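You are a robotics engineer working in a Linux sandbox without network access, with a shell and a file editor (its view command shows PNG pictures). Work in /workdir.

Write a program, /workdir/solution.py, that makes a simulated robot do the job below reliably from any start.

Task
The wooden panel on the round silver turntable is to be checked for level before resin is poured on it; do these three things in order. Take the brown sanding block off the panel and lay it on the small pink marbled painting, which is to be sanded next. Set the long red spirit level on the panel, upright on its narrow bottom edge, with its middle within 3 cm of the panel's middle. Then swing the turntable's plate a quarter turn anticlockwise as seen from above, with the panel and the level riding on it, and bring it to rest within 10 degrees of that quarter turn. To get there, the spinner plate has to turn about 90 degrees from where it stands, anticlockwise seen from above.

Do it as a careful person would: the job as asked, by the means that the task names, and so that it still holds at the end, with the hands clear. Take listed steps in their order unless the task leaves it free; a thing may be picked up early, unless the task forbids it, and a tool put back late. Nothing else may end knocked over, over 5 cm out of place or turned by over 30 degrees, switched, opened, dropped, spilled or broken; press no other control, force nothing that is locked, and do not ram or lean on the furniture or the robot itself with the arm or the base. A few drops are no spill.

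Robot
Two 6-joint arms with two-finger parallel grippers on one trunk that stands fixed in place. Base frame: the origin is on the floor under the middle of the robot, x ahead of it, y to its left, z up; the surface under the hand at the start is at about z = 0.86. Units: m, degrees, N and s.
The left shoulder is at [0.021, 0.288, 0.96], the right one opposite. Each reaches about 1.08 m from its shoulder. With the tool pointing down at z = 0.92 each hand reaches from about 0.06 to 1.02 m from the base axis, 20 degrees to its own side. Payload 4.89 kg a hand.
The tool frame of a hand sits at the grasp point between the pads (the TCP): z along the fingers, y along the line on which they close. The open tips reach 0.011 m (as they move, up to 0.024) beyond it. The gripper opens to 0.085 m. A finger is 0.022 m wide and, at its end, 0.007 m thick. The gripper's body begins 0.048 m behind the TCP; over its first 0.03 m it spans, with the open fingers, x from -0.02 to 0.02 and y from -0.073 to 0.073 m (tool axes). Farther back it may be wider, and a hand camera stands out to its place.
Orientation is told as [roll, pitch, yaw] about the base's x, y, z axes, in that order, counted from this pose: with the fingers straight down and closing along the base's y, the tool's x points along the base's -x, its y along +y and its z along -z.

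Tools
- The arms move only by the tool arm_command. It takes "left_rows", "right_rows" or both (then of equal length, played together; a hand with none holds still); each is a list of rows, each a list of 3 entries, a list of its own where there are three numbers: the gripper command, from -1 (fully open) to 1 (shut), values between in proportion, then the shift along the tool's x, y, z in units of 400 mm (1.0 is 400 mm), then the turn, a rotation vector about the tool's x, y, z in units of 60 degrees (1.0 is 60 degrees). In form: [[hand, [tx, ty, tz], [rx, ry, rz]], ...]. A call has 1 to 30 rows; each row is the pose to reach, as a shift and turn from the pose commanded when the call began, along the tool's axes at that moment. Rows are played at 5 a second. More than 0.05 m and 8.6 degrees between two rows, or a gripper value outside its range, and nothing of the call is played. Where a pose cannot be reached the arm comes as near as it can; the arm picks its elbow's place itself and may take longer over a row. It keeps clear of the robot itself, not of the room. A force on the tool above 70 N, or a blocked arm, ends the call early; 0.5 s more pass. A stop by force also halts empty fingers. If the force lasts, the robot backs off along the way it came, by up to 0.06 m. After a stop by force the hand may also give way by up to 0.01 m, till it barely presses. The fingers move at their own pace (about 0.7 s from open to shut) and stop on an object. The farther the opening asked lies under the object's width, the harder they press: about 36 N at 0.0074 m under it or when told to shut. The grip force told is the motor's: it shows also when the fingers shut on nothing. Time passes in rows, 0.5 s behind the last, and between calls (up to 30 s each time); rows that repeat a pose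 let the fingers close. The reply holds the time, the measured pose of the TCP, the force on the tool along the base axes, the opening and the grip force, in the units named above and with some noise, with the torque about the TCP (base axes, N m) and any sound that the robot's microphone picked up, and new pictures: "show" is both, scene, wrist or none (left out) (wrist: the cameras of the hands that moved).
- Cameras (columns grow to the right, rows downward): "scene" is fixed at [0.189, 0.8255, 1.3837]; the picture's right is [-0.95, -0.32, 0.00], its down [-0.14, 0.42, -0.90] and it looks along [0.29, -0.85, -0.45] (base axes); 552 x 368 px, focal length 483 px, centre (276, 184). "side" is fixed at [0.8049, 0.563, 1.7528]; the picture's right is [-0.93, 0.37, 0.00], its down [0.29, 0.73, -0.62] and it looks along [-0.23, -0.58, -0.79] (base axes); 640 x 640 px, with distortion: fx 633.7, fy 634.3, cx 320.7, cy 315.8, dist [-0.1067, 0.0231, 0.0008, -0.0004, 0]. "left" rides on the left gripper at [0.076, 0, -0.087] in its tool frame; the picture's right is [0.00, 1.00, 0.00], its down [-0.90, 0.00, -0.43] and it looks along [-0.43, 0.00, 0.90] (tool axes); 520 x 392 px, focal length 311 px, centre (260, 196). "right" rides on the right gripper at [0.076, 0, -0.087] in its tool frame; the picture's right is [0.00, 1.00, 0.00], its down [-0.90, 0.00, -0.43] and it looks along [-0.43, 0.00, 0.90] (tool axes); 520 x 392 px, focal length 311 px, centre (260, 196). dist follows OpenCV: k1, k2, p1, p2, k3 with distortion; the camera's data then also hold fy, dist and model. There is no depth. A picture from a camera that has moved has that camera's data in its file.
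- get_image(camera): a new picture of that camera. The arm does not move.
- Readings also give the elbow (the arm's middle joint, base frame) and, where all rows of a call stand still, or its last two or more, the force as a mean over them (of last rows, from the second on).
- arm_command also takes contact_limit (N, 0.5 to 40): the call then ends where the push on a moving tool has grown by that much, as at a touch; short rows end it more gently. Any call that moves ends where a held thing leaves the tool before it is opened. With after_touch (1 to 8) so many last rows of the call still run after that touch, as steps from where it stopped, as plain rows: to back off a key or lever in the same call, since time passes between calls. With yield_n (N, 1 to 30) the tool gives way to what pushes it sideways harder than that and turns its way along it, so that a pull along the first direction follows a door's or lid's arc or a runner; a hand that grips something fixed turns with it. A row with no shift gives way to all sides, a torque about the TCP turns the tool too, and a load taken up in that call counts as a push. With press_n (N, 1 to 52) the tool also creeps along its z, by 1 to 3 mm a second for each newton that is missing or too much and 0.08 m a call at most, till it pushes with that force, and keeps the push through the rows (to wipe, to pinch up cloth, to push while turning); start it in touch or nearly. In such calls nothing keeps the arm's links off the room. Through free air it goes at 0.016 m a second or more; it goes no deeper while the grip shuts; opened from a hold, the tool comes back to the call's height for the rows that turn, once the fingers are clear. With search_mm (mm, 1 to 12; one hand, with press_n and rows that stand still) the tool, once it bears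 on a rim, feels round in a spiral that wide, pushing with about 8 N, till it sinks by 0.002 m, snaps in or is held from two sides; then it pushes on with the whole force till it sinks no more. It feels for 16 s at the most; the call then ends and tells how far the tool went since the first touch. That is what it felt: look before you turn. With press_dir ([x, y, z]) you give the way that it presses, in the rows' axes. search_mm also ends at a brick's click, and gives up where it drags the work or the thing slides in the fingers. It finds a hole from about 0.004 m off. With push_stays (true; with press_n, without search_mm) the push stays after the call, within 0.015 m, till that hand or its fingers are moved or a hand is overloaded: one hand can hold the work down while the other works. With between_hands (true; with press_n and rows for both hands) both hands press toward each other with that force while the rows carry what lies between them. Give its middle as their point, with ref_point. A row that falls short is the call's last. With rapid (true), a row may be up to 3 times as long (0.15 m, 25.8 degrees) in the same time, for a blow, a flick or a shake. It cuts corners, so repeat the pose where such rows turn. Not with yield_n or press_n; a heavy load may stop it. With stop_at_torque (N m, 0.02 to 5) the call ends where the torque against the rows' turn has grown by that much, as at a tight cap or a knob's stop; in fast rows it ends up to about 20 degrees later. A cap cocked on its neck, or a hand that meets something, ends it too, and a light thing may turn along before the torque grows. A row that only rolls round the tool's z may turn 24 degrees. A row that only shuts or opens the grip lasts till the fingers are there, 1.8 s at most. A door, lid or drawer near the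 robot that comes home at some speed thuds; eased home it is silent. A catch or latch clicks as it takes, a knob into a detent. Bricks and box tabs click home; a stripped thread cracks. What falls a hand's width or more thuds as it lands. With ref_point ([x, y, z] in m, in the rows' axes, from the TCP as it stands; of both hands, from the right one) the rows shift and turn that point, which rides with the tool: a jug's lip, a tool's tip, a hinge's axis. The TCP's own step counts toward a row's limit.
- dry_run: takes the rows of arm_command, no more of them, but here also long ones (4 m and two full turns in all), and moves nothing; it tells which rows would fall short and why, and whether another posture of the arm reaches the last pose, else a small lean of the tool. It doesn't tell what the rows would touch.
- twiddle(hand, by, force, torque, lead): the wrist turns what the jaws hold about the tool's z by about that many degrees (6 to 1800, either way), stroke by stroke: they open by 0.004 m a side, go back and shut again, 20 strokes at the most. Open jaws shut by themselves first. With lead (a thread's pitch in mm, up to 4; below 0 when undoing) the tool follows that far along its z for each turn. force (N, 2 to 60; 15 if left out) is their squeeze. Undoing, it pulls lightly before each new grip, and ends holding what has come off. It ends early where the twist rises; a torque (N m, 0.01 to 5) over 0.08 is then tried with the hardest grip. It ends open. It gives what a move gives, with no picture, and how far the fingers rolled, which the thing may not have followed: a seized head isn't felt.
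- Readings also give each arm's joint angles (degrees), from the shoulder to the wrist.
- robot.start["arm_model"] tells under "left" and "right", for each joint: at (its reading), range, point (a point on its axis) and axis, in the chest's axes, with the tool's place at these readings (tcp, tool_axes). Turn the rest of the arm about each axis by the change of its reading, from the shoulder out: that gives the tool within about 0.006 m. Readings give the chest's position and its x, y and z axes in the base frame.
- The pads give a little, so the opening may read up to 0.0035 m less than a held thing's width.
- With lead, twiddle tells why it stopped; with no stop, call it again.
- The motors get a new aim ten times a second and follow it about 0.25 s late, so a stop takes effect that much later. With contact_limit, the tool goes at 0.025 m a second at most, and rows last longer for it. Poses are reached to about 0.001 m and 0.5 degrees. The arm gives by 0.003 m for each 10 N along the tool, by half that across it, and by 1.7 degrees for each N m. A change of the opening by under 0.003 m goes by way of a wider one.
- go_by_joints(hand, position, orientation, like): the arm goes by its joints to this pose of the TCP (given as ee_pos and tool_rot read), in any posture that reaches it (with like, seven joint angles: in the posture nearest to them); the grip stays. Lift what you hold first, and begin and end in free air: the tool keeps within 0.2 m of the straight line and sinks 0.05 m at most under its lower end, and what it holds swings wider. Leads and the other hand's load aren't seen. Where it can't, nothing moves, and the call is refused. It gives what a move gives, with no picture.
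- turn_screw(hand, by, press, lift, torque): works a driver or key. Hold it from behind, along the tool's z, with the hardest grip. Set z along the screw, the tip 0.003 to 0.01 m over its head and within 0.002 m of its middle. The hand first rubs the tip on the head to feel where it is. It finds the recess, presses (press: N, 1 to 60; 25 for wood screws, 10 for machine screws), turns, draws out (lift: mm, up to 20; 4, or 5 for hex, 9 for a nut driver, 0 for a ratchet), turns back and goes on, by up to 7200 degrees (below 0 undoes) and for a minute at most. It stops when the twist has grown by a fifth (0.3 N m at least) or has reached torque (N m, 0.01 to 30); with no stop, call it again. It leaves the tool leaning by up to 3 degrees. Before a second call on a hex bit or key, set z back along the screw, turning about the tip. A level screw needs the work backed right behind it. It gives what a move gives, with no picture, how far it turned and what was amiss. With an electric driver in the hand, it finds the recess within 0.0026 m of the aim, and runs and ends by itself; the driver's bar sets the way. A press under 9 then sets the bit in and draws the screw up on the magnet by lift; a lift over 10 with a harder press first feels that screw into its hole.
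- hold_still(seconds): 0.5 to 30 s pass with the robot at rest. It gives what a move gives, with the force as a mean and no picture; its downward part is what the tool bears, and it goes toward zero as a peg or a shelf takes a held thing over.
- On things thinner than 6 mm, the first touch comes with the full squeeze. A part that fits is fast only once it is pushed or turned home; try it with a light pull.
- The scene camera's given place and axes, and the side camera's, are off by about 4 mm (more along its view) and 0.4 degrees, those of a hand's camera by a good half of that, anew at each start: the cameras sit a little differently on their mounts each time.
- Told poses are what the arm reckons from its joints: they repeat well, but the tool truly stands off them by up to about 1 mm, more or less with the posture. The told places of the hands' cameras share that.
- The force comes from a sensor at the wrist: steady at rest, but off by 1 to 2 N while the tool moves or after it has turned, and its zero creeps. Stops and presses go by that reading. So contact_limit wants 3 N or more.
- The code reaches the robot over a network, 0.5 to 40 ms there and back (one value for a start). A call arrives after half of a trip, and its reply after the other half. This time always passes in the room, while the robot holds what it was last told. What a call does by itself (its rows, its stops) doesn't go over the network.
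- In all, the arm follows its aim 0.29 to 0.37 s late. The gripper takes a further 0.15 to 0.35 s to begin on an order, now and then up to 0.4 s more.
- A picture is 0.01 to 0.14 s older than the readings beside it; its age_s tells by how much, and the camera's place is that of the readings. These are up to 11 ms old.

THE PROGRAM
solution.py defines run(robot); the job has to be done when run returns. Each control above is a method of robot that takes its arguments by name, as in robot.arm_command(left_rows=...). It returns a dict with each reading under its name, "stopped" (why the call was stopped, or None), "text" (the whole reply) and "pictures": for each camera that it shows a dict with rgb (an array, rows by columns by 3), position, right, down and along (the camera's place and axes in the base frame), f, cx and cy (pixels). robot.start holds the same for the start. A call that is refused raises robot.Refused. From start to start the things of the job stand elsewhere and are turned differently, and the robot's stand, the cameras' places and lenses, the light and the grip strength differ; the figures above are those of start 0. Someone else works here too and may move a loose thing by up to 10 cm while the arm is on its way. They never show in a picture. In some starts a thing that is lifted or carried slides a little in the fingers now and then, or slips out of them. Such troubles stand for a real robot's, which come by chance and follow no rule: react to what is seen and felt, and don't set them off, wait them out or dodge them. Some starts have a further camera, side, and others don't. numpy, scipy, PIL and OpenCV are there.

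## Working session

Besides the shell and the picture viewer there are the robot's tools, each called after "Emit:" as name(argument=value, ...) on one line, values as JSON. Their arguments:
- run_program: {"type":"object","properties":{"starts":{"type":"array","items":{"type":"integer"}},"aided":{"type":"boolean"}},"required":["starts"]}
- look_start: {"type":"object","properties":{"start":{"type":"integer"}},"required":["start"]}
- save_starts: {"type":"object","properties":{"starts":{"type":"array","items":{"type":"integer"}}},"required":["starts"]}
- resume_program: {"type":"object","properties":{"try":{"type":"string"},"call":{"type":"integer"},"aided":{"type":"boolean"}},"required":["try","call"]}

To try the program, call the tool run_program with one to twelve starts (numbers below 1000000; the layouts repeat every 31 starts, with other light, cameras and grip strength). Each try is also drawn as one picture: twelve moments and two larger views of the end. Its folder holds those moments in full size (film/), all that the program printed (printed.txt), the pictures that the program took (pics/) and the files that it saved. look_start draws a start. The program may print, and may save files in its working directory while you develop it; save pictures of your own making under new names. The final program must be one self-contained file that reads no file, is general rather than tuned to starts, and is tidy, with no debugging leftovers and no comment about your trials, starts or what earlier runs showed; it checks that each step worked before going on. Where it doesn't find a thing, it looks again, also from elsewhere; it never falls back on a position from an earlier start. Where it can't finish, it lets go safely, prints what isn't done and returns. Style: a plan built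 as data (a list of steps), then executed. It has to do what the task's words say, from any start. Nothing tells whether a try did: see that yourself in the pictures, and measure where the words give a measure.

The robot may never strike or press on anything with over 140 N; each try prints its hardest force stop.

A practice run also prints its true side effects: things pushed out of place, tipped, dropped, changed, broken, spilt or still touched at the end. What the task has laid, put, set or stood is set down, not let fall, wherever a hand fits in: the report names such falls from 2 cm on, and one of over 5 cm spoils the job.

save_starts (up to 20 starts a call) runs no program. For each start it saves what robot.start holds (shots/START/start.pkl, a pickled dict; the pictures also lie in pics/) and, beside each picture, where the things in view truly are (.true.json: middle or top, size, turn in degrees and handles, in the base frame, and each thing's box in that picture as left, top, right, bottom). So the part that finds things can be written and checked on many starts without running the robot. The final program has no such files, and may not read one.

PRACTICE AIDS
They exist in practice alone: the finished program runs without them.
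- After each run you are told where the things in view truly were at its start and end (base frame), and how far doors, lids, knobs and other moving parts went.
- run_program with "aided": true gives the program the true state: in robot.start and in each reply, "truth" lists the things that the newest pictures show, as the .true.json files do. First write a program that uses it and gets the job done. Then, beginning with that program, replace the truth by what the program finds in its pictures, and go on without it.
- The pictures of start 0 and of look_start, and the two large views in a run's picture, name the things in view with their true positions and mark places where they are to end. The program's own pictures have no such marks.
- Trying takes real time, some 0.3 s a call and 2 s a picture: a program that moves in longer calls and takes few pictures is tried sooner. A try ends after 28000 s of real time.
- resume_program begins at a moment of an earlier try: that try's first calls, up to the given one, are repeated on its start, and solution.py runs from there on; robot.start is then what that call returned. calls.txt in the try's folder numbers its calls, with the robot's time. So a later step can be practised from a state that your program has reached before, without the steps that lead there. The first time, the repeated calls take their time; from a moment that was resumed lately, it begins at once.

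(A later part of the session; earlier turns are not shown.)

View /workdir/runs/002_start0/film.png

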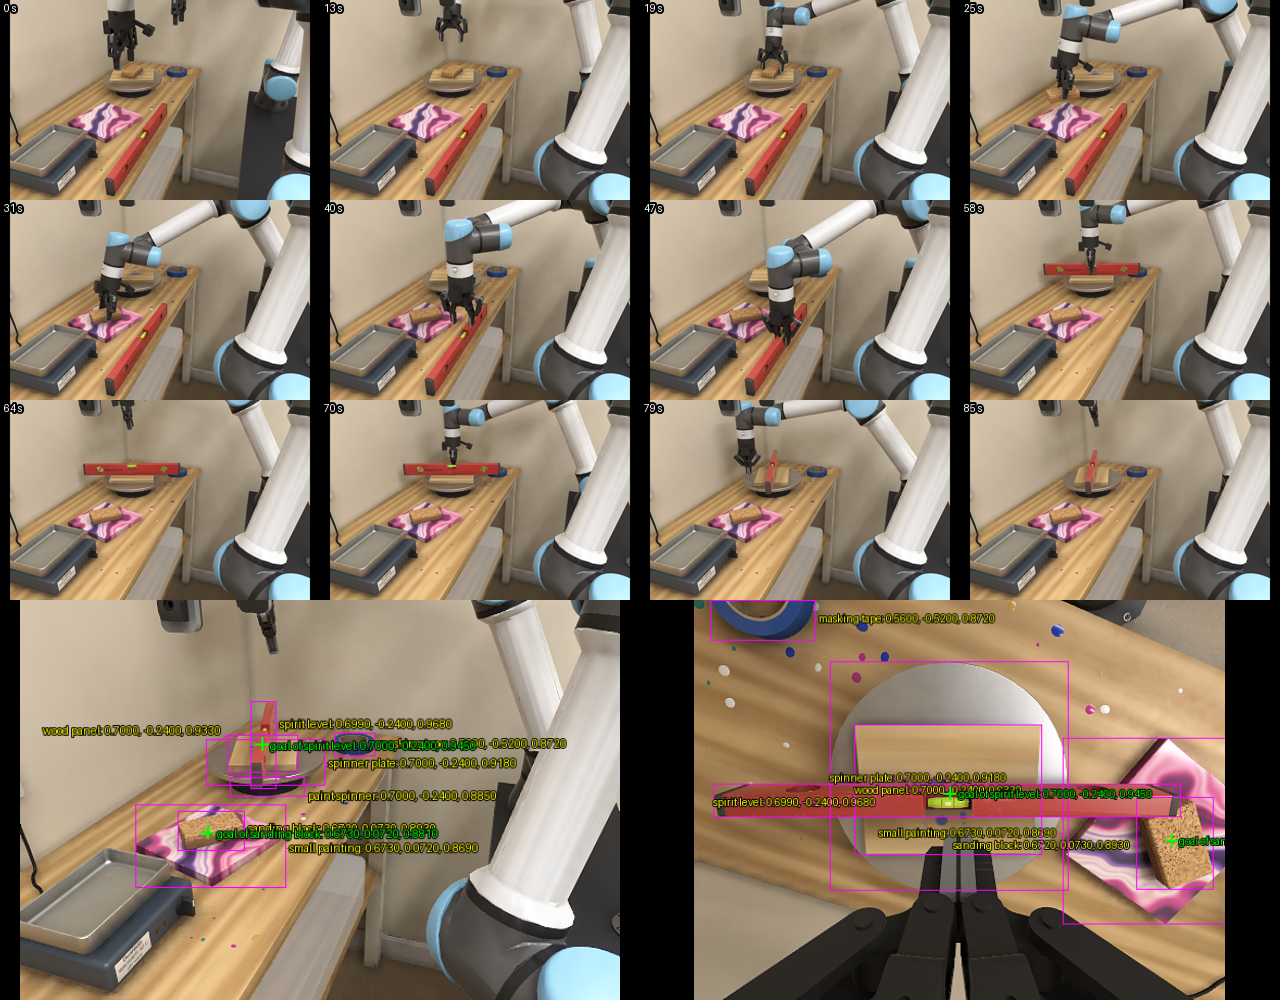

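Emit:
run_program(starts=[1,2,3,4,5,6,7,8,9,10,11,12], aided=true)

```text
start 1: the program ran to its end; ended at 86 s after 35 calls; force stops 0; side effects: none; picture: runs/003_start1/film.png
truly, at the start (base frame, m): sanding block middle [0.6, -0.14, 0.957], turned -90.0 degrees; small painting middle [0.697, 0.188, 0.869], turned -76.0 degrees; spirit level middle [0.462, 0.307, 0.886], turned -90.0 degrees; wood panel middle [0.6, -0.14, 0.933], turned -160.0 degrees; spinner plate middle [0.6, -0.14, 0.918], turned to 0.0 degrees (shut 0.0, open 360.0); paint spinner middle [0.6, -0.14, 0.885], turned -160.0 degrees; bottle warmer plug middle [0.838, 0.36, 1.03], turned -90.0 degrees; bottle warmer middle [0.58, 0.45, 0.902], turned -90.0 degrees; bottle warmer dial middle [0.491, 0.388, 0.891], turned to 0.0 degrees (shut 0.0, open 90.0); bottle warmer cord middle [0.776, 0.38, 0.894]; masking tape middle [0.46, -0.42, 0.872], turned -90.0 degrees; ultraviolet lamp key middle [0.55, 0.71, 0.958], slid to -0.0 (shut 0.0, open 0.003); ultraviolet lamp plug middle [0.838, 0.68, 1.03], turned -90.0 degrees; charm mould middle [0.405, 0.57, 0.869], turned -90.0 degrees; ultraviolet lamp cord middle [0.778, 0.7, 0.895]; ultraviolet lamp middle [0.59, 0.77, 0.907], turned -90.0 degrees
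truly, at the end (base frame, m): sanding block middle [0.704, 0.182, 0.893], turned -135.0 degrees; small painting middle [0.697, 0.188, 0.869], turned -76.0 degrees; spirit level middle [0.6, -0.14, 0.968], turned -71.0 degrees; wood panel middle [0.6, -0.14, 0.933], turned -71.0 degrees; spinner plate middle [0.6, -0.14, 0.918], turned to 89.1 degrees (shut 0.0, open 360.0); paint spinner middle [0.6, -0.14, 0.885], turned -160.0 degrees; masking tape middle [0.46, -0.42, 0.872], turned -90.0 degrees
truly, parts that move: spinner plate turns from 0 (shut) to 360 (open) degrees: 0 at the start, 0 to 89.2 on the way, 89.1 at the end; bottle warmer dial turns from 0 (shut) to 90 (open) degrees: 0 at the start, 0 to 0 on the way, 0 at the end; ultraviolet lamp key slides from 0 (shut) to 3 (open) mm: -0 at the start, -0 to -0 on the way, -0 at the end
ht_finger_force: 27.7
right_joint angles: [15.5, 33.2, 0.0, 75.5, 108.9, 90.0, -93.9]
right_elbow: [0.2829, -0.3509, 1.3151]
right joints allow a turn about the tool's z of: [270.0, -80.0]
chest position: [-0.0002, 0.0001, 0.96]
chest axes: [[1.0, 0.0, 0.0002], [0.0, 1.0, 0.0], [-0.0002, 0.0, 1.0]]
31 turn off 78.9 [0.7034, -0.1032, 0.9648] [0.0, 0.0, 109.9] F [-2.5, 1.6, 0.3] M [-0.29, -0.36, -0.03] 0.0 26.9 None [('plate', [0.6, -0.14, 0.918], None, None, 89.1)] [("right joints allow a turn about the tool's z of", [270.0, -80.0])]
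32 turn away 80.9 [0.7038, -0.1032, 1.1482] [-0.1, 0.0, 109.4] F [-2.3, 1.3, 0.1] M [-0.25, -0.33, -0.03] 0.0 26.7 None [] [("right joints allow a turn about the tool's z of", [270.0, -80.0])]
33 end 85.6 [0.5696, -0.1399, 1.1876] [0.2, 9.8, 19.9] F [0.1, 0.4, -0.3] M [-0.06, 0.04, 0.02] 0.0 27.5 None [] [("right joints allow a turn about the tool's z of", [180.0, -170.0])]
34 img None None None F None M None None None None [] [('taken', '')]
taken ['stopped', 'text', 'taken', 'truth', 'pictures']
{'stopped': None, 'text': 'right hand would fall short: row 2 (row 2: joint 3 at its end (1 is at the shoulder); short by 0.428 m and 0.0 degrees; no clear posture reaches the last pose from here)', 'right hand would fall short': 'row 2 (row 2: joint 3 at its end (1 is at the shoulder); short by 0.428 m and 0.0 degrees; no clear posture reaches the last pose from here)', 'truth': [{'name': 'sanding block', 'centre': [0.704, 0.182, 0.893], 'size': [0.11, 0.062, 0.03], 'yaw': -135.0, 'tilt': 0, 'foot_top_z': [0.878, 0.908]}, {'name': 'small painting', 'centre': [0.697, 0.188, 0.869], 'size': [0.2, 0.2, 0.018], 'yaw': -76.0, 'tilt': 0, 'foot_top_z': [0.86, 0.878]}, {'name': 'spirit level', 'centre': [0.6, -0.14, 0.968], 'size': [0.45, 0.022, 0.052], 'yaw': -71.0, 'tilt': 0, 'foot_top_z': [0.942, 0.994]}, {'name': 'wood panel', 'centre': [0.6, -0.14, 0.933], 'size': [0.2, 0.15, 0.018], 'yaw': -71.0, 'tilt': 0, 'foot_top_z': [0.924, 0.942]}, {'name': 'spinner plate', 'centre': [0.6, -0.14, 0.918], 'handles': [[0.475, -0.183, 0.918]], 'moves': 'turns', 'axis': [0.0, 0.0, 1.0], 'pivot': [0.6, -0.14, 0.86], 'now': 89.1, 'shut_open': [0.0, 360.0]}, {'name': 'paint spinner', 'centre': [0.6, -0.14, 0.885], 'size': [0.18, 0.18, 0.05], 'yaw': -160.0, 'tilt': 0, 'foot_top_z': [0.86, 0.91]},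 {'name': 'masking tape', 'centre': [0.46, -0.42, 0.872], 'size': [0.112, 0.112, 0.025], 'yaw': -90.0, 'tilt': 0, 'foot_top_z': [0.86, 0.885]}], 'pictures': {}}

start 2: the program ran to its end; ended at 83 s after 35 calls; force stops 0; side effects: none; picture: runs/003_start2/film.png
truly, at the start (base frame, m): sanding block middle [0.6, -0.14, 0.957], turned -90.0 degrees; small painting middle [0.666, 0.179, 0.869], turned -85.0 degrees; spirit level middle [0.421, 0.052, 0.886], turned -90.0 degrees; wood panel middle [0.6, -0.14, 0.933], turned -160.0 degrees; spinner plate middle [0.6, -0.14, 0.918], turned to 0.0 degrees (shut 0.0, open 360.0); bottle warmer dial middle [0.491, 0.388, 0.891], turned to 0.0 degrees (shut 0.0, open 90.0); bottle warmer middle [0.58, 0.45, 0.902], turned -90.0 degrees; paint spinner middle [0.6, -0.14, 0.885], turned -160.0 degrees; bottle warmer cord middle [0.776, 0.38, 0.894]; masking tape middle [0.46, -0.42, 0.872], turned -90.0 degrees
truly, at the end (base frame, m): sanding block middle [0.666, 0.178, 0.893], turned -135.0 degrees; small painting middle [0.666, 0.179, 0.869], turned -85.0 degrees; spirit level middle [0.6, -0.14, 0.968], turned -71.0 degrees; wood panel middle [0.6, -0.14, 0.933], turned -71.0 degrees; spinner plate middle [0.6, -0.14, 0.918], turned to 89.5 degrees (shut 0.0, open 360.0); paint spinner middle [0.6, -0.14, 0.885], turned -160.0 degrees; masking tape middle [0.46, -0.42, 0.872], turned -90.0 degrees
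truly, parts that move: spinner plate turns from 0 (shut) to 360 (open) degrees: 0 at the start, 0 to 89.5 on the way, 89.5 at the end; bottle warmer dial turns from 0 (shut) to 90 (open) degrees: 0 at the start, 0 to 0 on the way, 0 at the end
ght_moment: [0.22, 0.05, -0.11]
right_width: 0.0
right_finger_force: 31.3
right_joint angles: [15.4, 33.2, 0.0, 75.7, 109.2, 90.0, -94.5]
right_elbow: [0.2819, -0.3509, 1.3158]
right joints allow a turn about the tool's z of: [270.0, -80.0]
chest position: [0.0001, -0.0, 0.9599]
chest axes: [[1.0, 0.0, 0.0001], [0.0, 1.0, 0.0], [-0.0001, 0.0, 1.0]]
31 turn off 76.1 [0.7038, -0.1027, 0.967] [-0.3, 0.1, 109.9] F [-0.1, -1.0, 1.8] M [0.2, 0.15, -0.12] 0.0 29.3 None [] [("right joints allow a turn about the tool's z of", [270.0, -80.0])]
32 turn away 78.1 [0.7041, -0.1034, 1.1478] [-0.3, 0.1, 109.9] F [-0.3, -0.4, 1.7] M [0.11, 0.11, -0.12] 0.0 29.0 None [] [("right joints allow a turn about the tool's z of", [270.0, -80.0])]
33 end 82.8 [0.5708, -0.1401, 1.1883] [0.0, 10.1, 19.9] F [0.7, -0.3, -0.6] M [0.03, 0.14, -0.03] 0.0 29.4 None [] [("right joints allow a turn about the tool's z of", [180.0, -170.0])]
34 img None None None F None M None None None None [] [('taken', '')]
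taken ['stopped', 'text', 'taken', 'truth', 'pictures']
{'stopped': None, 'text': 'right hand would fall short: row 2 (row 2: joint 3 at its end (1 is at the shoulder); short by 0.43 m and 0.0 degrees; no clear posture reaches the last pose from here)', 'right hand would fall short': 'row 2 (row 2: joint 3 at its end (1 is at the shoulder); short by 0.43 m and 0.0 degrees; no clear posture reaches the last pose from here)', 'truth': [{'name': 'sanding block', 'centre': [0.666, 0.178, 0.893], 'size': [0.11, 0.062, 0.03], 'yaw': -135.0, 'tilt': 0, 'foot_top_z': [0.878, 0.908]}, {'name': 'small painting', 'centre': [0.666, 0.179, 0.869], 'size': [0.2, 0.2, 0.018], 'yaw': -85.0, 'tilt': 0, 'foot_top_z': [0.86, 0.878]}, {'name': 'spirit level', 'centre': [0.6, -0.14, 0.968], 'size': [0.45, 0.022, 0.052], 'yaw': -71.0, 'tilt': 0, 'foot_top_z': [0.942, 0.994]}, {'name': 'wood panel', 'centre': [0.6, -0.14, 0.933], 'size': [0.2, 0.15, 0.018], 'yaw': -71.0, 'tilt': 0, 'foot_top_z': [0.924, 0.942]}, {'name': 'spinner plate', 'centre': [0.6, -0.14, 0.918], 'handles': [[0.476, -0.184, 0.918]], 'moves': 'turns', 'axis': [0.0, 0.0, 1.0], 'pivot': [0.6, -0.14, 0.86], 'now': 89.5, 'shut_open': [0.0, 360.0]}, {'name': 'paint spinner', 'centre': [0.6, -0.14, 0.885], 'size': [0.18, 0.18, 0.05], 'yaw': -160.0, 'tilt': 0, 'foot_top_z': [0.86, 0.91]}, {'name': 'masking tape', 'centre': [0.46, -0.42, 0.872], 'size': [0.112, 0.112, 0.025], 'yaw': -90.0, 'tilt': 0, 'foot_top_z': [0.86, 0.885]}], 'pictures': {}}

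start 3: the program ran to its end; ended at 88 s after 35 calls; force stops 0; side effects: none; picture: runs/003_start3/film.png
truly, at the start (base frame, m): sanding block middle [0.7, -0.24, 0.957], turned -90.0 degrees; small painting middle [0.794, 0.131, 0.869], turned -178.0 degrees; spirit level middle [0.518, 0.115, 0.886], turned -90.0 degrees; wood panel middle [0.7, -0.24, 0.933], turned -160.0 degrees; spinner plate middle [0.7, -0.24, 0.918], turned to 0.0 degrees (shut 0.0, open 360.0); bottle warmer dial middle [0.591, 0.288, 0.891], turned to 0.0 degrees (shut 0.0, open 90.0); paint spinner middle [0.7, -0.24, 0.885], turned -160.0 degrees; bottle warmer middle [0.68, 0.35, 0.902], turned -90.0 degrees; masking tape middle [0.56, -0.52, 0.872], turned -90.0 degrees; charm mould middle [0.505, 0.47, 0.869], turned -90.0 degrees; bottle warmer plug middle [0.938, 0.26, 1.03], turned -90.0 degrees; bottle warmer cord middle [0.876, 0.28, 0.894]
truly, at the end (base frame, m): sanding block middle [0.793, 0.131, 0.893], turned -135.0 degrees; small painting middle [0.794, 0.131, 0.869], turned -178.0 degrees; spirit level middle [0.518, 0.114, 0.886], turned -90.0 degrees; wood panel middle [0.7, -0.24, 0.933], turned -70.0 degrees; spinner plate middle [0.7, -0.24, 0.918], turned to 89.7 degrees (shut 0.0, open 360.0); paint spinner middle [0.7, -0.24, 0.885], turned -160.0 degrees; masking tape middle [0.56, -0.52, 0.872], turned -90.0 degrees
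truly, parts that move: spinner plate turns from 0 (shut) to 360 (open) degrees: 0 at the start, -1 to 89.8 on the way, 89.7 at the end; bottle warmer dial turns from 0 (shut) to 90 (open) degrees: 0 at the start, 0 to 0 on the way, 0 at the end
r_force: 27.1
right_joint angles: [6.2, 41.3, 0.0, 61.9, 103.3, 90.1, -103.0]
right_elbow: [0.338, -0.3831, 1.2789]
right joints allow a turn about the tool's z of: [270.0, -70.0]
chest position: [-0.0002, -0.0, 0.9599]
chest axes: [[1.0, 0.0, 0.0002], [0.0, 1.0, 0.0], [-0.0002, 0.0, 1.0]]
31 turn off 81.0 [0.8029, -0.2037, 0.9652] [0.0, 0.1, 109.2] F [-1.0, 0.7, -1.8] M [-0.08, -0.06, -0.02] 0.0 27.6 None [('plate', [0.7, -0.24, 0.918], None, None, 89.7)] [("right joints allow a turn about the tool's z of", [270.0, -70.0])]
32 turn away 83.1 [0.8035, -0.2052, 1.1478] [0.0, 0.1, 109.2] F [-1.8, 0.7, -2.1] M [-0.06, -0.18, -0.03] 0.0 27.6 None [] [("right joints allow a turn about the tool's z of", [270.0, -70.0])]
33 end 87.7 [0.6706, -0.2406, 1.1882] [0.2, 9.9, 20.2] F [0.5, 0.6, -0.4] M [-0.07, 0.07, 0.01] 0.0 27.8 None [] [("right joints allow a turn about the tool's z of", [190.0, -160.0])]
34 img None None None F None M None None None None [] [('taken', '')]
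taken ['stopped', 'text', 'taken', 'truth', 'pictures']
{'stopped': None, 'text': 'right hand would fall short: row 1, 2 (row 1: joint 3 at its end (1 is at the shoulder); short by 0.012 m and 0.0 degrees; no clear posture reaches the last pose from here)', 'right hand would fall short': 'row 1, 2 (row 1: joint 3 at its end (1 is at the shoulder); short by 0.012 m and 0.0 degrees; no clear posture reaches the last pose from here)', 'truth': [{'name': 'sanding block', 'centre': [0.793, 0.131, 0.893], 'size': [0.11, 0.062, 0.03], 'yaw': -135.0, 'tilt': 0, 'foot_top_z': [0.878, 0.908]}, {'name': 'small painting', 'centre': [0.794, 0.131, 0.869], 'size': [0.2, 0.2, 0.018], 'yaw': -178.0, 'tilt': 0, 'foot_top_z': [0.86, 0.878]}, {'name': 'spirit level', 'centre': [0.518, 0.114, 0.886], 'size': [0.45, 0.022, 0.052], 'yaw': -90.0, 'tilt': 0, 'foot_top_z': [0.86, 0.912]}, {'name': 'wood panel', 'centre': [0.7, -0.24, 0.933], 'size': [0.2, 0.15, 0.018], 'yaw': -70.0, 'tilt': 0, 'foot_top_z': [0.924, 0.942]}, {'name': 'spinner plate', 'centre': [0.7, -0.24, 0.918], 'handles': [[0.576, -0.285, 0.918]], 'moves': 'turns', 'axis': [0.0, 0.0, 1.0], 'pivot': [0.7, -0.24, 0.86], 'now': 89.7, 'shut_open': [0.0, 360.0]}, {'name': 'paint spinner', 'centre': [0.7, -0.24, 0.885], 'size': [0.18, 0.18, 0.05], 'yaw': -160.0, 'tilt': 0, 'foot_top_z': [0.86, 0.91]}, {'name': 'masking tape', 'centre': [0.56, -0.52, 0.872], 'size': [0.112, 0.112, 0.025], 'yaw': -90.0, 'tilt': 0, 'foot_top_z': [0.86, 0.885]}], 'pictures': {}}

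start 4: the program ran to its end; ended at 82 s after 35 calls; force stops 0; side effects: none; picture: runs/003_start4/film.png
truly, at the start (base frame, m): sanding block middle [0.65, -0.19, 0.957], turned -90.0 degrees; small painting middle [0.684, 0.098, 0.869], turned -119.0 degrees; spirit level middle [0.458, 0.094, 0.886], turned -90.0 degrees; wood panel middle [0.65, -0.19, 0.933], turned -160.0 degrees; spinner plate middle [0.65, -0.19, 0.918], turned to 0.0 degrees (shut 0.0, open 360.0); bottle warmer dial middle [0.541, 0.338, 0.891], turned to 0.0 degrees (shut 0.0, open 90.0); bottle warmer middle [0.63, 0.4, 0.902], turned -90.0 degrees; paint spinner middle [0.65, -0.19, 0.885], turned -160.0 degrees; bottle warmer plug middle [0.888, 0.31, 1.03], turned -90.0 degrees; bottle warmer cord middle [0.826, 0.33, 0.894]; charm mould middle [0.455, 0.52, 0.869], turned -90.0 degrees; masking tape middle [0.51, -0.47, 0.872], turned -90.0 degrees
truly, at the end (base frame, m): sanding block middle [0.686, 0.098, 0.893], turned -135.0 degrees; small painting middle [0.684, 0.098, 0.869], turned -119.0 degrees; spirit level middle [0.651, -0.19, 0.968], turned -71.0 degrees; wood panel middle [0.65, -0.19, 0.933], turned -70.0 degrees; spinner plate middle [0.65, -0.19, 0.918], turned to 89.5 degrees (shut 0.0, open 360.0); paint spinner middle [0.65, -0.19, 0.885], turned -160.0 degrees; masking tape middle [0.51, -0.47, 0.872], turned -90.0 degrees
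truly, parts that move: spinner plate turns from 0 (shut) to 360 (open) degrees: 0 at the start, 0 to 89.5 on the way, 89.5 at the end; bottle warmer dial turns from 0 (shut) to 90 (open) degrees: 0 at the start, 0 to 0 on the way, 0 at the end
.7, 106.9, 90.0, -98.9]
right_elbow: [0.3089, -0.3661, 1.3]
right joints allow a turn about the tool's z of: [270.0, -70.0]
chest position: [-0.0002, 0.0002, 0.96]
chest axes: [[1.0, 0.0, 0.0001], [0.0, 1.0, -0.0001], [-0.0001, 0.0001, 1.0]]
31 turn off 75.8 [0.7538, -0.1524, 0.9635] [0.0, 0.1, 109.6] F [0.0, -0.9, -1.5] M [0.11, 0.05, -0.02] 0.0 27.3 None [('panel', [0.65, -0.19, 0.933], -70.0, 0, None), ('plate', [0.65, -0.19, 0.918], None, None, 89.5)] [("right joints allow a turn about the tool's z of", [270.0, -70.0])]
32 turn away 77.8 [0.7532, -0.1522, 1.1481] [-0.3, 0.2, 109.8] F [-0.6, -1.2, -1.5] M [0.19, -0.04, -0.01] 0.0 27.7 None [] [("right joints allow a turn about the tool's z of", [270.0, -70.0])]
33 end 82.4 [0.6205, -0.1907, 1.1875] [0.1, 9.7, 20.0] F [0.8, -1.0, -0.5] M [0.14, 0.13, -0.04] 0.0 27.8 None [] [("right joints allow a turn about the tool's z of", [180.0, -160.0])]
34 img None None None F None M None None None None [] [('taken', '')]
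taken ['stopped', 'text', 'taken', 'truth', 'pictures']
{'stopped': None, 'text': 'right hand would fall short: row 2 (row 2: joint 3 at its end (1 is at the shoulder); short by 0.457 m and 0.0 degrees; no clear posture reaches the last pose from here)', 'right hand would fall short': 'row 2 (row 2: joint 3 at its end (1 is at the shoulder); short by 0.457 m and 0.0 degrees; no clear posture reaches the last pose from here)', 'truth': [{'name': 'sanding block', 'centre': [0.686, 0.098, 0.893], 'size': [0.11, 0.062, 0.03], 'yaw': -135.0, 'tilt': 0, 'foot_top_z': [0.878, 0.908]}, {'name': 'small painting', 'centre': [0.684, 0.098, 0.869], 'size': [0.2, 0.2, 0.018], 'yaw': -119.0, 'tilt': 0, 'foot_top_z': [0.86, 0.878]}, {'name': 'spirit level', 'centre': [0.651, -0.19, 0.968], 'size': [0.45, 0.022, 0.052], 'yaw': -71.0, 'tilt': 0, 'foot_top_z': [0.942, 0.994]}, {'name': 'wood panel', 'centre': [0.65, -0.19, 0.933], 'size': [0.2, 0.15, 0.018], 'yaw': -70.0, 'tilt': 0, 'foot_top_z': [0.924, 0.942]}, {'name': 'spinner plate', 'centre': [0.65, -0.19, 0.918], 'handles': [[0.526, -0.234, 0.918]], 'moves': 'turns', 'axis': [0.0, 0.0, 1.0], 'pivot': [0.65, -0.19, 0.86], 'now': 89.5, 'shut_open': [0.0, 360.0]}, {'name': 'paint spinner', 'centre': [0.65, -0.19, 0.885], 'size': [0.18, 0.18, 0.05], 'yaw': -160.0, 'tilt': 0, 'foot_top_z': [0.86, 0.91]}, {'name': 'masking tape', 'centre': [0.51, -0.47, 0.872], 'size': [0.112, 0.112, 0.025], 'yaw': -90.0, 'tilt': 0, 'foot_top_z': [0.86, 0.885]}], 'pictures': {}}

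start 5: the program ran to its end; ended at 89 s after 36 calls; force stops 0; side effects: none; picture: runs/003_start5/film.png
truly, at the start (base frame, m): sanding block middle [0.65, -0.19, 0.957], turned -90.0 degrees; small painting middle [0.655, 0.175, 0.869], turned 83.0 degrees; spirit level middle [0.441, 0.244, 0.886], turned -90.0 degrees; wood panel middle [0.65, -0.19, 0.933], turned -160.0 degrees; spinner plate middle [0.65, -0.19, 0.918], turned to 0.0 degrees (shut 0.0, open 360.0); bottle warmer dial middle [0.541, 0.338, 0.891], turned to 0.0 degrees (shut 0.0, open 90.0); paint spinner middle [0.65, -0.19, 0.885], turned -160.0 degrees; bottle warmer middle [0.63, 0.4, 0.902], turned -90.0 degrees; bottle warmer plug middle [0.888, 0.31, 1.03], turned -90.0 degrees; masking tape middle [0.51, -0.47, 0.872], turned -90.0 degrees; bottle warmer cord middle [0.826, 0.33, 0.894]; charm mould middle [0.455, 0.52, 0.869], turned -90.0 degrees
truly, at the end (base frame, m): sanding block middle [0.654, 0.175, 0.893], turned -135.0 degrees; small painting middle [0.655, 0.175, 0.869], turned 83.0 degrees; spirit level middle [0.649, -0.191, 0.968], turned -70.0 degrees; wood panel middle [0.65, -0.19, 0.933], turned -70.0 degrees; spinner plate middle [0.65, -0.19, 0.918], turned to 90.0 degrees (shut 0.0, open 360.0); paint spinner middle [0.65, -0.19, 0.885], turned -160.0 degrees; masking tape middle [0.51, -0.47, 0.872], turned -90.0 degrees
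truly, parts that move: spinner plate turns from 0 (shut) to 360 (open) degrees: 0 at the start, -0.1 to 90 on the way, 90 at the end; bottle warmer dial turns from 0 (shut) to 90 (open) degrees: 0 at the start, 0 to 0 on the way, 0 at the end; ultraviolet lamp key slides from 0 (shut) to 3 (open) mm: -0 at the start, -0 to -0 on the way, -0 at the end
ht_finger_force: 34.0
right_joint angles: [10.7, 36.8, 0.0, 69.6, 106.5, 90.0, -98.8]
right_elbow: [0.3088, -0.366, 1.2999]
right joints allow a turn about the tool's z of: [270.0, -70.0]
chest position: [-0.0, -0.0001, 0.96]
chest axes: [[1.0, 0.0, 0.0002], [0.0, 1.0, 0.0], [-0.0002, 0.0, 1.0]]
32 turn off 82.1 [0.753, -0.1527, 0.9647] [-0.1, 0.0, 109.4] F [0.4, -1.4, -0.3] M [0.37, 0.19, 0.05] 0.0 32.8 None [('plate', [0.65, -0.19, 0.918], None, None, 90.0)] [("right joints allow a turn about the tool's z of", [270.0, -70.0])]
33 turn away 84.2 [0.7545, -0.1534, 1.148] [-0.1, 0.0, 109.9] F [0.0, -1.4, -0.5] M [0.36, 0.1, 0.05] 0.0 33.0 None [] [("right joints allow a turn about the tool's z of", [270.0, -70.0])]
34 end 88.9 [0.6205, -0.1892, 1.1886] [0.3, 10.2, 20.0] F [1.0, 0.5, -0.6] M [-0.08, 0.17, -0.02] 0.0 32.6 None [] [("right joints allow a turn about the tool's z of", [180.0, -160.0])]
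35 img None None None F None M None None None None [] [('taken', '')]
taken ['stopped', 'text', 'taken', 'truth', 'pictures']
{'stopped': None, 'text': 'right hand would fall short: row 2 (row 2: joint 3 at its end (1 is at the shoulder); short by 0.458 m and 0.0 degrees; no clear posture reaches the last pose from here)', 'right hand would fall short': 'row 2 (row 2: joint 3 at its end (1 is at the shoulder); short by 0.458 m and 0.0 degrees; no clear posture reaches the last pose from here)', 'truth': [{'name': 'sanding block', 'centre': [0.654, 0.175, 0.893], 'size': [0.11, 0.062, 0.03], 'yaw': -135.0, 'tilt': 0, 'foot_top_z': [0.878, 0.908]}, {'name': 'small painting', 'centre': [0.655, 0.175, 0.869], 'size': [0.2, 0.2, 0.018], 'yaw': 83.0, 'tilt': 0, 'foot_top_z': [0.86, 0.878]}, {'name': 'spirit level', 'centre': [0.649, -0.191, 0.968], 'size': [0.45, 0.022, 0.052], 'yaw': -70.0, 'tilt': 0, 'foot_top_z': [0.942, 0.994]}, {'name': 'wood panel', 'centre': [0.65, -0.19, 0.933], 'size': [0.2, 0.15, 0.018], 'yaw': -70.0, 'tilt': 0, 'foot_top_z': [0.924, 0.942]}, {'name': 'spinner plate', 'centre': [0.65, -0.19, 0.918], 'handles': [[0.526, -0.235, 0.918]], 'moves': 'turns', 'axis': [0.0, 0.0, 1.0], 'pivot': [0.65, -0.19, 0.86], 'now': 90.0, 'shut_open': [0.0, 360.0]}, {'name': 'paint spinner', 'centre': [0.65, -0.19, 0.885], 'size': [0.18, 0.18, 0.05], 'yaw': -160.0, 'tilt': 0, 'foot_top_z': [0.86, 0.91]}, {'name': 'masking tape', 'centre': [0.51, -0.47, 0.872], 'size': [0.112, 0.112, 0.025], 'yaw': -90.0, 'tilt': 0, 'foot_top_z': [0.86, 0.885]}], 'pictures': {}}

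start 6: the program ran to its end; ended at 87 s after 35 calls; force stops 0; side effects: none; picture: runs/003_start6/film.png
truly, at the start (base frame, m): sanding block middle [0.6, -0.14, 0.957], turned -90.0 degrees; small painting middle [0.673, 0.157, 0.869], turned 140.0 degrees; spirit level middle [0.376, 0.037, 0.886], turned -90.0 degrees; wood panel middle [0.6, -0.14, 0.933], turned -160.0 degrees; spinner plate middle [0.6, -0.14, 0.918], turned to 0.0 degrees (shut 0.0, open 360.0); paint spinner middle [0.6, -0.14, 0.885], turned -160.0 degrees; bottle warmer plug middle [0.838, 0.36, 1.03], turned -90.0 degrees; bottle warmer dial middle [0.491, 0.388, 0.891], turned to 0.0 degrees (shut 0.0, open 90.0); bottle warmer middle [0.58, 0.45, 0.902], turned -90.0 degrees; bottle warmer cord middle [0.776, 0.38, 0.894]; masking tape middle [0.46, -0.42, 0.872], turned -90.0 degrees; charm mould middle [0.405, 0.57, 0.869], turned -90.0 degrees
truly, at the end (base frame, m): sanding block middle [0.673, 0.157, 0.893], turned -135.0 degrees; small painting middle [0.673, 0.157, 0.869], turned 140.0 degrees; spirit level middle [0.599, -0.139, 0.968], turned -70.0 degrees; wood panel middle [0.6, -0.14, 0.933], turned -70.0 degrees; spinner plate middle [0.6, -0.14, 0.918], turned to 89.6 degrees (shut 0.0, open 360.0); paint spinner middle [0.6, -0.14, 0.885], turned -160.0 degrees; masking tape middle [0.46, -0.42, 0.872], turned -90.0 degrees
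truly, parts that move: spinner plate turns from 0 (shut) to 360 (open) degrees: 0 at the start, -0.3 to 89.7 on the way, 89.6 at the end; bottle warmer dial turns from 0 (shut) to 90 (open) degrees: 0 at the start, 0 to 0 on the way, 0 at the end
ght_finger_force: 21.1
right_joint angles: [15.5, 33.1, 0.0, 75.7, 109.0, 90.0, -94.6]
right_elbow: [0.282, -0.351, 1.3159]
right joints allow a turn about the tool's z of: [270.0, -80.0]
chest position: [-0.0003, 0.0001, 0.96]
chest axes: [[1.0, 0.0, 0.0001], [0.0, 1.0, 0.0], [-0.0001, 0.0, 1.0]]
31 turn off 80.5 [0.7025, -0.1014, 0.9652] [-0.1, 0.0, 110.1] F [-5.5, -1.2, 1.3] M [0.19, -0.86, 0.03] 0.0 23.7 None [('plate', [0.6, -0.14, 0.918], None, None, 89.6)] [("right joints allow a turn about the tool's z of", [270.0, -80.0])]
32 turn away 82.7 [0.7029, -0.1034, 1.1484] [-0.1, 0.0, 110.1] F [-5.2, -1.1, 1.2] M [0.18, -0.81, 0.02] 0.0 22.9 None [] [("right joints allow a turn about the tool's z of", [270.0, -80.0])]
33 end 87.4 [0.5703, -0.1404, 1.1882] [0.2, 10.1, 20.3] F [0.0, -0.2, -0.8] M [0.01, 0.0, -0.02] 0.0 23.5 None [] [("right joints allow a turn about the tool's z of", [180.0, -170.0])]
34 img None None None F None M None None None None [] [('taken', '')]
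taken ['stopped', 'text', 'taken', 'truth', 'pictures']
{'stopped': None, 'text': 'right hand would fall short: row 2 (row 2: joint 3 at its end (1 is at the shoulder); short by 0.43 m and 0.0 degrees; no clear posture reaches the last pose from here)', 'right hand would fall short': 'row 2 (row 2: joint 3 at its end (1 is at the shoulder); short by 0.43 m and 0.0 degrees; no clear posture reaches the last pose from here)', 'truth': [{'name': 'sanding block', 'centre': [0.673, 0.157, 0.893], 'size': [0.11, 0.062, 0.03], 'yaw': -135.0, 'tilt': 0, 'foot_top_z': [0.878, 0.908]}, {'name': 'small painting', 'centre': [0.673, 0.157, 0.869], 'size': [0.2, 0.2, 0.018], 'yaw': 140.0, 'tilt': 0, 'foot_top_z': [0.86, 0.878]}, {'name': 'spirit level', 'centre': [0.599, -0.139, 0.968], 'size': [0.45, 0.022, 0.052], 'yaw': -70.0, 'tilt': 0, 'foot_top_z': [0.942, 0.994]}, {'name': 'wood panel', 'centre': [0.6, -0.14, 0.933], 'size': [0.2, 0.15, 0.018], 'yaw': -70.0, 'tilt': 0, 'foot_top_z': [0.924, 0.942]}, {'name': 'spinner plate', 'centre': [0.6, -0.14, 0.918], 'handles': [[0.476, -0.184, 0.918]], 'moves': 'turns', 'axis': [0.0, 0.0, 1.0], 'pivot': [0.6, -0.14, 0.86], 'now': 89.6, 'shut_open': [0.0, 360.0]}, {'name': 'paint spinner', 'centre': [0.6, -0.14, 0.885], 'size': [0.18, 0.18, 0.05], 'yaw': -160.0, 'tilt': 0, 'foot_top_z': [0.86, 0.91]}, {'name': 'masking tape', 'centre': [0.46, -0.42, 0.872], 'size': [0.112, 0.112, 0.025], 'yaw': -90.0, 'tilt': 0, 'foot_top_z': [0.86, 0.885]}], 'pictures': {}}

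start 7: the program ran to its end; ended at 87 s after 35 calls; force stops 0; side effects: none; picture: runs/003_start7/film.png
truly, at the start (base frame, m): sanding block middle [0.65, -0.24, 0.957], turned -90.0 degrees; small painting middle [0.745, 0.047, 0.869], turned -13.0 degrees; spirit level middle [0.467, -0.032, 0.886], turned -90.0 degrees; wood panel middle [0.65, -0.24, 0.933], turned -160.0 degrees; spinner plate middle [0.65, -0.24, 0.918], turned to 0.0 degrees (shut 0.0, open 360.0); bottle warmer dial middle [0.541, 0.288, 0.891], turned to 0.0 degrees (shut 0.0, open 90.0); paint spinner middle [0.65, -0.24, 0.885], turned -160.0 degrees; bottle warmer middle [0.63, 0.35, 0.902], turned -90.0 degrees; masking tape middle [0.51, -0.52, 0.872], turned -90.0 degrees; bottle warmer plug middle [0.888, 0.26, 1.03], turned -90.0 degrees; bottle warmer cord middle [0.826, 0.28, 0.894]
truly, at the end (base frame, m): sanding block middle [0.746, 0.047, 0.893], turned -135.0 degrees; small painting middle [0.745, 0.047, 0.869], turned -13.0 degrees; spirit level middle [0.65, -0.239, 0.968], turned -70.0 degrees; wood panel middle [0.65, -0.24, 0.933], turned -70.0 degrees; spinner plate middle [0.65, -0.24, 0.918], turned to 89.8 degrees (shut 0.0, open 360.0); paint spinner middle [0.65, -0.24, 0.885], turned -160.0 degrees; masking tape middle [0.51, -0.52, 0.872], turned -90.0 degrees
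truly, parts that move: spinner plate turns from 0 (shut) to 360 (open) degrees: 0 at the start, -0.1 to 89.9 on the way, 89.8 at the end; bottle warmer dial turns from 0 (shut) to 90 (open) degrees: 0 at the start, 0 to 0 on the way, 0 at the end
t_finger_force: 24.9
right_joint angles: [6.8, 34.5, 0.0, 73.4, 108.1, 90.1, -103.1]
right_elbow: [0.298, -0.3841, 1.31]
right joints allow a turn about the tool's z of: [270.0, -70.0]
chest position: [-0.0002, 0.0001, 0.96]
chest axes: [[1.0, 0.0, 0.0002], [0.0, 1.0, 0.0], [-0.0002, 0.0, 1.0]]
31 turn off 79.8 [0.7534, -0.2023, 0.9643] [0.0, 0.2, 109.9] F [0.7, 1.2, 0.1] M [-0.14, 0.19, 0.07] 0.0 28.6 None [('plate', [0.65, -0.24, 0.918], None, None, 89.8)] [("right joints allow a turn about the tool's z of", [270.0, -70.0])]
32 turn away 81.9 [0.7536, -0.2025, 1.1481] [0.0, 0.2, 109.9] F [1.3, 0.8, -0.7] M [-0.09, 0.27, 0.07] 0.0 27.9 None [] [("right joints allow a turn about the tool's z of", [270.0, -70.0])]
33 end 86.6 [0.6201, -0.2402, 1.1881] [0.5, 9.9, 20.3] F [-0.3, -0.2, -0.5] M [0.03, -0.03, -0.01] 0.0 28.0 None [] [("right joints allow a turn about the tool's z of", [190.0, -160.0])]
34 img None None None F None M None None None None [] [('taken', '')]
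taken ['stopped', 'text', 'taken', 'truth', 'pictures']
{'stopped': None, 'text': 'right hand would fall short: row 2 (row 2: joint 3 at its end (1 is at the shoulder); short by 0.438 m and 0.0 degrees; no clear posture reaches the last pose from here)', 'right hand would fall short': 'row 2 (row 2: joint 3 at its end (1 is at the shoulder); short by 0.438 m and 0.0 degrees; no clear posture reaches the last pose from here)', 'truth': [{'name': 'sanding block', 'centre': [0.746, 0.047, 0.893], 'size': [0.11, 0.062, 0.03], 'yaw': -135.0, 'tilt': 0, 'foot_top_z': [0.878, 0.908]}, {'name': 'small painting', 'centre': [0.745, 0.047, 0.869], 'size': [0.2, 0.2, 0.018], 'yaw': -13.0, 'tilt': 0, 'foot_top_z': [0.86, 0.878]}, {'name': 'spirit level', 'centre': [0.65, -0.239, 0.968], 'size': [0.45, 0.022, 0.052], 'yaw': -70.0, 'tilt': 0, 'foot_top_z': [0.942, 0.994]}, {'name': 'wood panel', 'centre': [0.65, -0.24, 0.933], 'size': [0.2, 0.15, 0.018], 'yaw': -70.0, 'tilt': 0, 'foot_top_z': [0.924, 0.942]}, {'name': 'spinner plate', 'centre': [0.65, -0.24, 0.918], 'handles': [[0.526, -0.285, 0.918]], 'moves': 'turns', 'axis': [0.0, 0.0, 1.0], 'pivot': [0.65, -0.24, 0.86], 'now': 89.8, 'shut_open': [0.0, 360.0]}, {'name': 'paint spinner', 'centre': [0.65, -0.24, 0.885], 'size': [0.18, 0.18, 0.05], 'yaw': -160.0, 'tilt': 0, 'foot_top_z': [0.86, 0.91]}, {'name': 'masking tape', 'centre': [0.51, -0.52, 0.872], 'size': [0.112, 0.112, 0.025], 'yaw': -90.0, 'tilt': 0, 'foot_top_z': [0.86, 0.885]}], 'pictures': {}}

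start 8: the program ran to its end; ended at 83 s after 35 calls; force stops 0; side effects: none; picture: runs/003_start8/film.png
truly, at the start (base frame, m): sanding block middle [0.6, -0.14, 0.957], turned -90.0 degrees; small painting middle [0.691, 0.2, 0.869], turned 121.0 degrees; spirit level middle [0.384, 0.13, 0.886], turned -90.0 degrees; wood panel middle [0.6, -0.14, 0.933], turned -160.0 degrees; spinner plate middle [0.6, -0.14, 0.918], turned to 0.0 degrees (shut 0.0, open 360.0); paint spinner middle [0.6, -0.14, 0.885], turned -160.0 degrees; bottle warmer dial middle [0.491, 0.388, 0.891], turned to 0.0 degrees (shut 0.0, open 90.0); masking tape middle [0.46, -0.42, 0.872], turned -90.0 degrees; bottle warmer middle [0.58, 0.45, 0.902], turned -90.0 degrees; bottle warmer plug middle [0.838, 0.36, 1.03], turned -90.0 degrees; bottle warmer cord middle [0.776, 0.38, 0.894]
truly, at the end (base frame, m): sanding block middle [0.691, 0.2, 0.893], turned -135.0 degrees; small painting middle [0.691, 0.2, 0.869], turned 121.0 degrees; spirit level middle [0.6, -0.141, 0.968], turned -71.0 degrees; wood panel middle [0.6, -0.14, 0.933], turned -71.0 degrees; spinner plate middle [0.6, -0.14, 0.918], turned to 88.6 degrees (shut 0.0, open 360.0); paint spinner middle [0.6, -0.14, 0.885], turned -160.0 degrees; masking tape middle [0.46, -0.42, 0.872], turned -90.0 degrees
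truly, parts that move: spinner plate turns from 0 (shut) to 360 (open) degrees: 0 at the start, -0.6 to 88.7 on the way, 88.6 at the end; bottle warmer dial turns from 0 (shut) to 90 (open) degrees: 0 at the start, 0 to 0 on the way, 0 at the end
0.0
right_finger_force: 24.6
right_joint angles: [15.3, 33.2, 0.0, 75.6, 109.0, 90.0, -93.4]
right_elbow: [0.2831, -0.352, 1.316]
right joints allow a turn about the tool's z of: [260.0, -80.0]
chest position: [-0.0003, 0.0001, 0.9601]
chest axes: [[1.0, 0.0, 0.0002], [0.0, 1.0, 0.0], [-0.0002, 0.0, 1.0]]
31 turn off 76.4 [0.7041, -0.1053, 0.9635] [-0.1, 0.0, 108.8] F [0.5, -1.5, -1.0] M [0.22, 0.03, -0.01] 0.0 28.4 None [('plate', [0.6, -0.14, 0.918], None, None, 88.6)] [("right joints allow a turn about the tool's z of", [260.0, -80.0])]
32 turn away 78.5 [0.7047, -0.1048, 1.1483] [-0.1, 0.0, 108.8] F [0.5, -0.9, -0.5] M [0.12, 0.03, -0.03] 0.0 27.9 None [] [("right joints allow a turn about the tool's z of", [260.0, -80.0])]
33 end 83.2 [0.57, -0.1402, 1.1882] [0.2, 10.1, 20.0] F [0.2, 0.2, 0.5] M [0.01, 0.0, -0.02] 0.0 28.2 None [] [("right joints allow a turn about the tool's z of", [180.0, -170.0])]
34 img None None None F None M None None None None [] [('taken', '')]
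taken ['stopped', 'text', 'taken', 'truth', 'pictures']
{'stopped': None, 'text': 'right hand would fall short: row 2 (row 2: joint 3 at its end (1 is at the shoulder); short by 0.429 m and 0.0 degrees; no clear posture reaches the last pose from here)', 'right hand would fall short': 'row 2 (row 2: joint 3 at its end (1 is at the shoulder); short by 0.429 m and 0.0 degrees; no clear posture reaches the last pose from here)', 'truth': [{'name': 'sanding block', 'centre': [0.691, 0.2, 0.893], 'size': [0.11, 0.062, 0.03], 'yaw': -135.0, 'tilt': 0, 'foot_top_z': [0.878, 0.908]}, {'name': 'small painting', 'centre': [0.691, 0.2, 0.869], 'size': [0.2, 0.2, 0.018], 'yaw': 121.0, 'tilt': 0, 'foot_top_z': [0.86, 0.878]}, {'name': 'spirit level', 'centre': [0.6, -0.141, 0.968], 'size': [0.45, 0.022, 0.052], 'yaw': -71.0, 'tilt': 0, 'foot_top_z': [0.942, 0.994]}, {'name': 'wood panel', 'centre': [0.6, -0.14, 0.933], 'size': [0.2, 0.15, 0.018], 'yaw': -71.0, 'tilt': 0, 'foot_top_z': [0.924, 0.942]}, {'name': 'spinner plate', 'centre': [0.6, -0.14, 0.918], 'handles': [[0.475, -0.182, 0.918]], 'moves': 'turns', 'axis': [0.0, 0.0, 1.0], 'pivot': [0.6, -0.14, 0.86], 'now': 88.6, 'shut_open': [0.0, 360.0]}, {'name': 'paint spinner', 'centre': [0.6, -0.14, 0.885], 'size': [0.18, 0.18, 0.05], 'yaw': -160.0, 'tilt': 0, 'foot_top_z': [0.86, 0.91]}, {'name': 'masking tape', 'centre': [0.46, -0.42, 0.872], 'size': [0.112, 0.112, 0.025], 'yaw': -90.0, 'tilt': 0, 'foot_top_z': [0.86, 0.885]}], 'pictures': {}}

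start 9: the program ran to its end; ended at 87 s after 35 calls; force stops 0; side effects: none; picture: runs/003_start9/film.png
truly, at the start (base frame, m): sanding block middle [0.65, -0.19, 0.957], turned -90.0 degrees; small painting middle [0.616, 0.096, 0.869], turned 1.0 degrees; spirit level middle [0.434, 0.227, 0.886], turned -90.0 degrees; wood panel middle [0.65, -0.19, 0.933], turned -160.0 degrees; spinner plate middle [0.65, -0.19, 0.918], turned to 0.0 degrees (shut 0.0, open 360.0); bottle warmer dial middle [0.541, 0.338, 0.891], turned to 0.0 degrees (shut 0.0, open 90.0); bottle warmer middle [0.63, 0.4, 0.902], turned -90.0 degrees; paint spinner middle [0.65, -0.19, 0.885], turned -160.0 degrees; bottle warmer plug middle [0.888, 0.31, 1.03], turned -90.0 degrees; bottle warmer cord middle [0.826, 0.33, 0.894]
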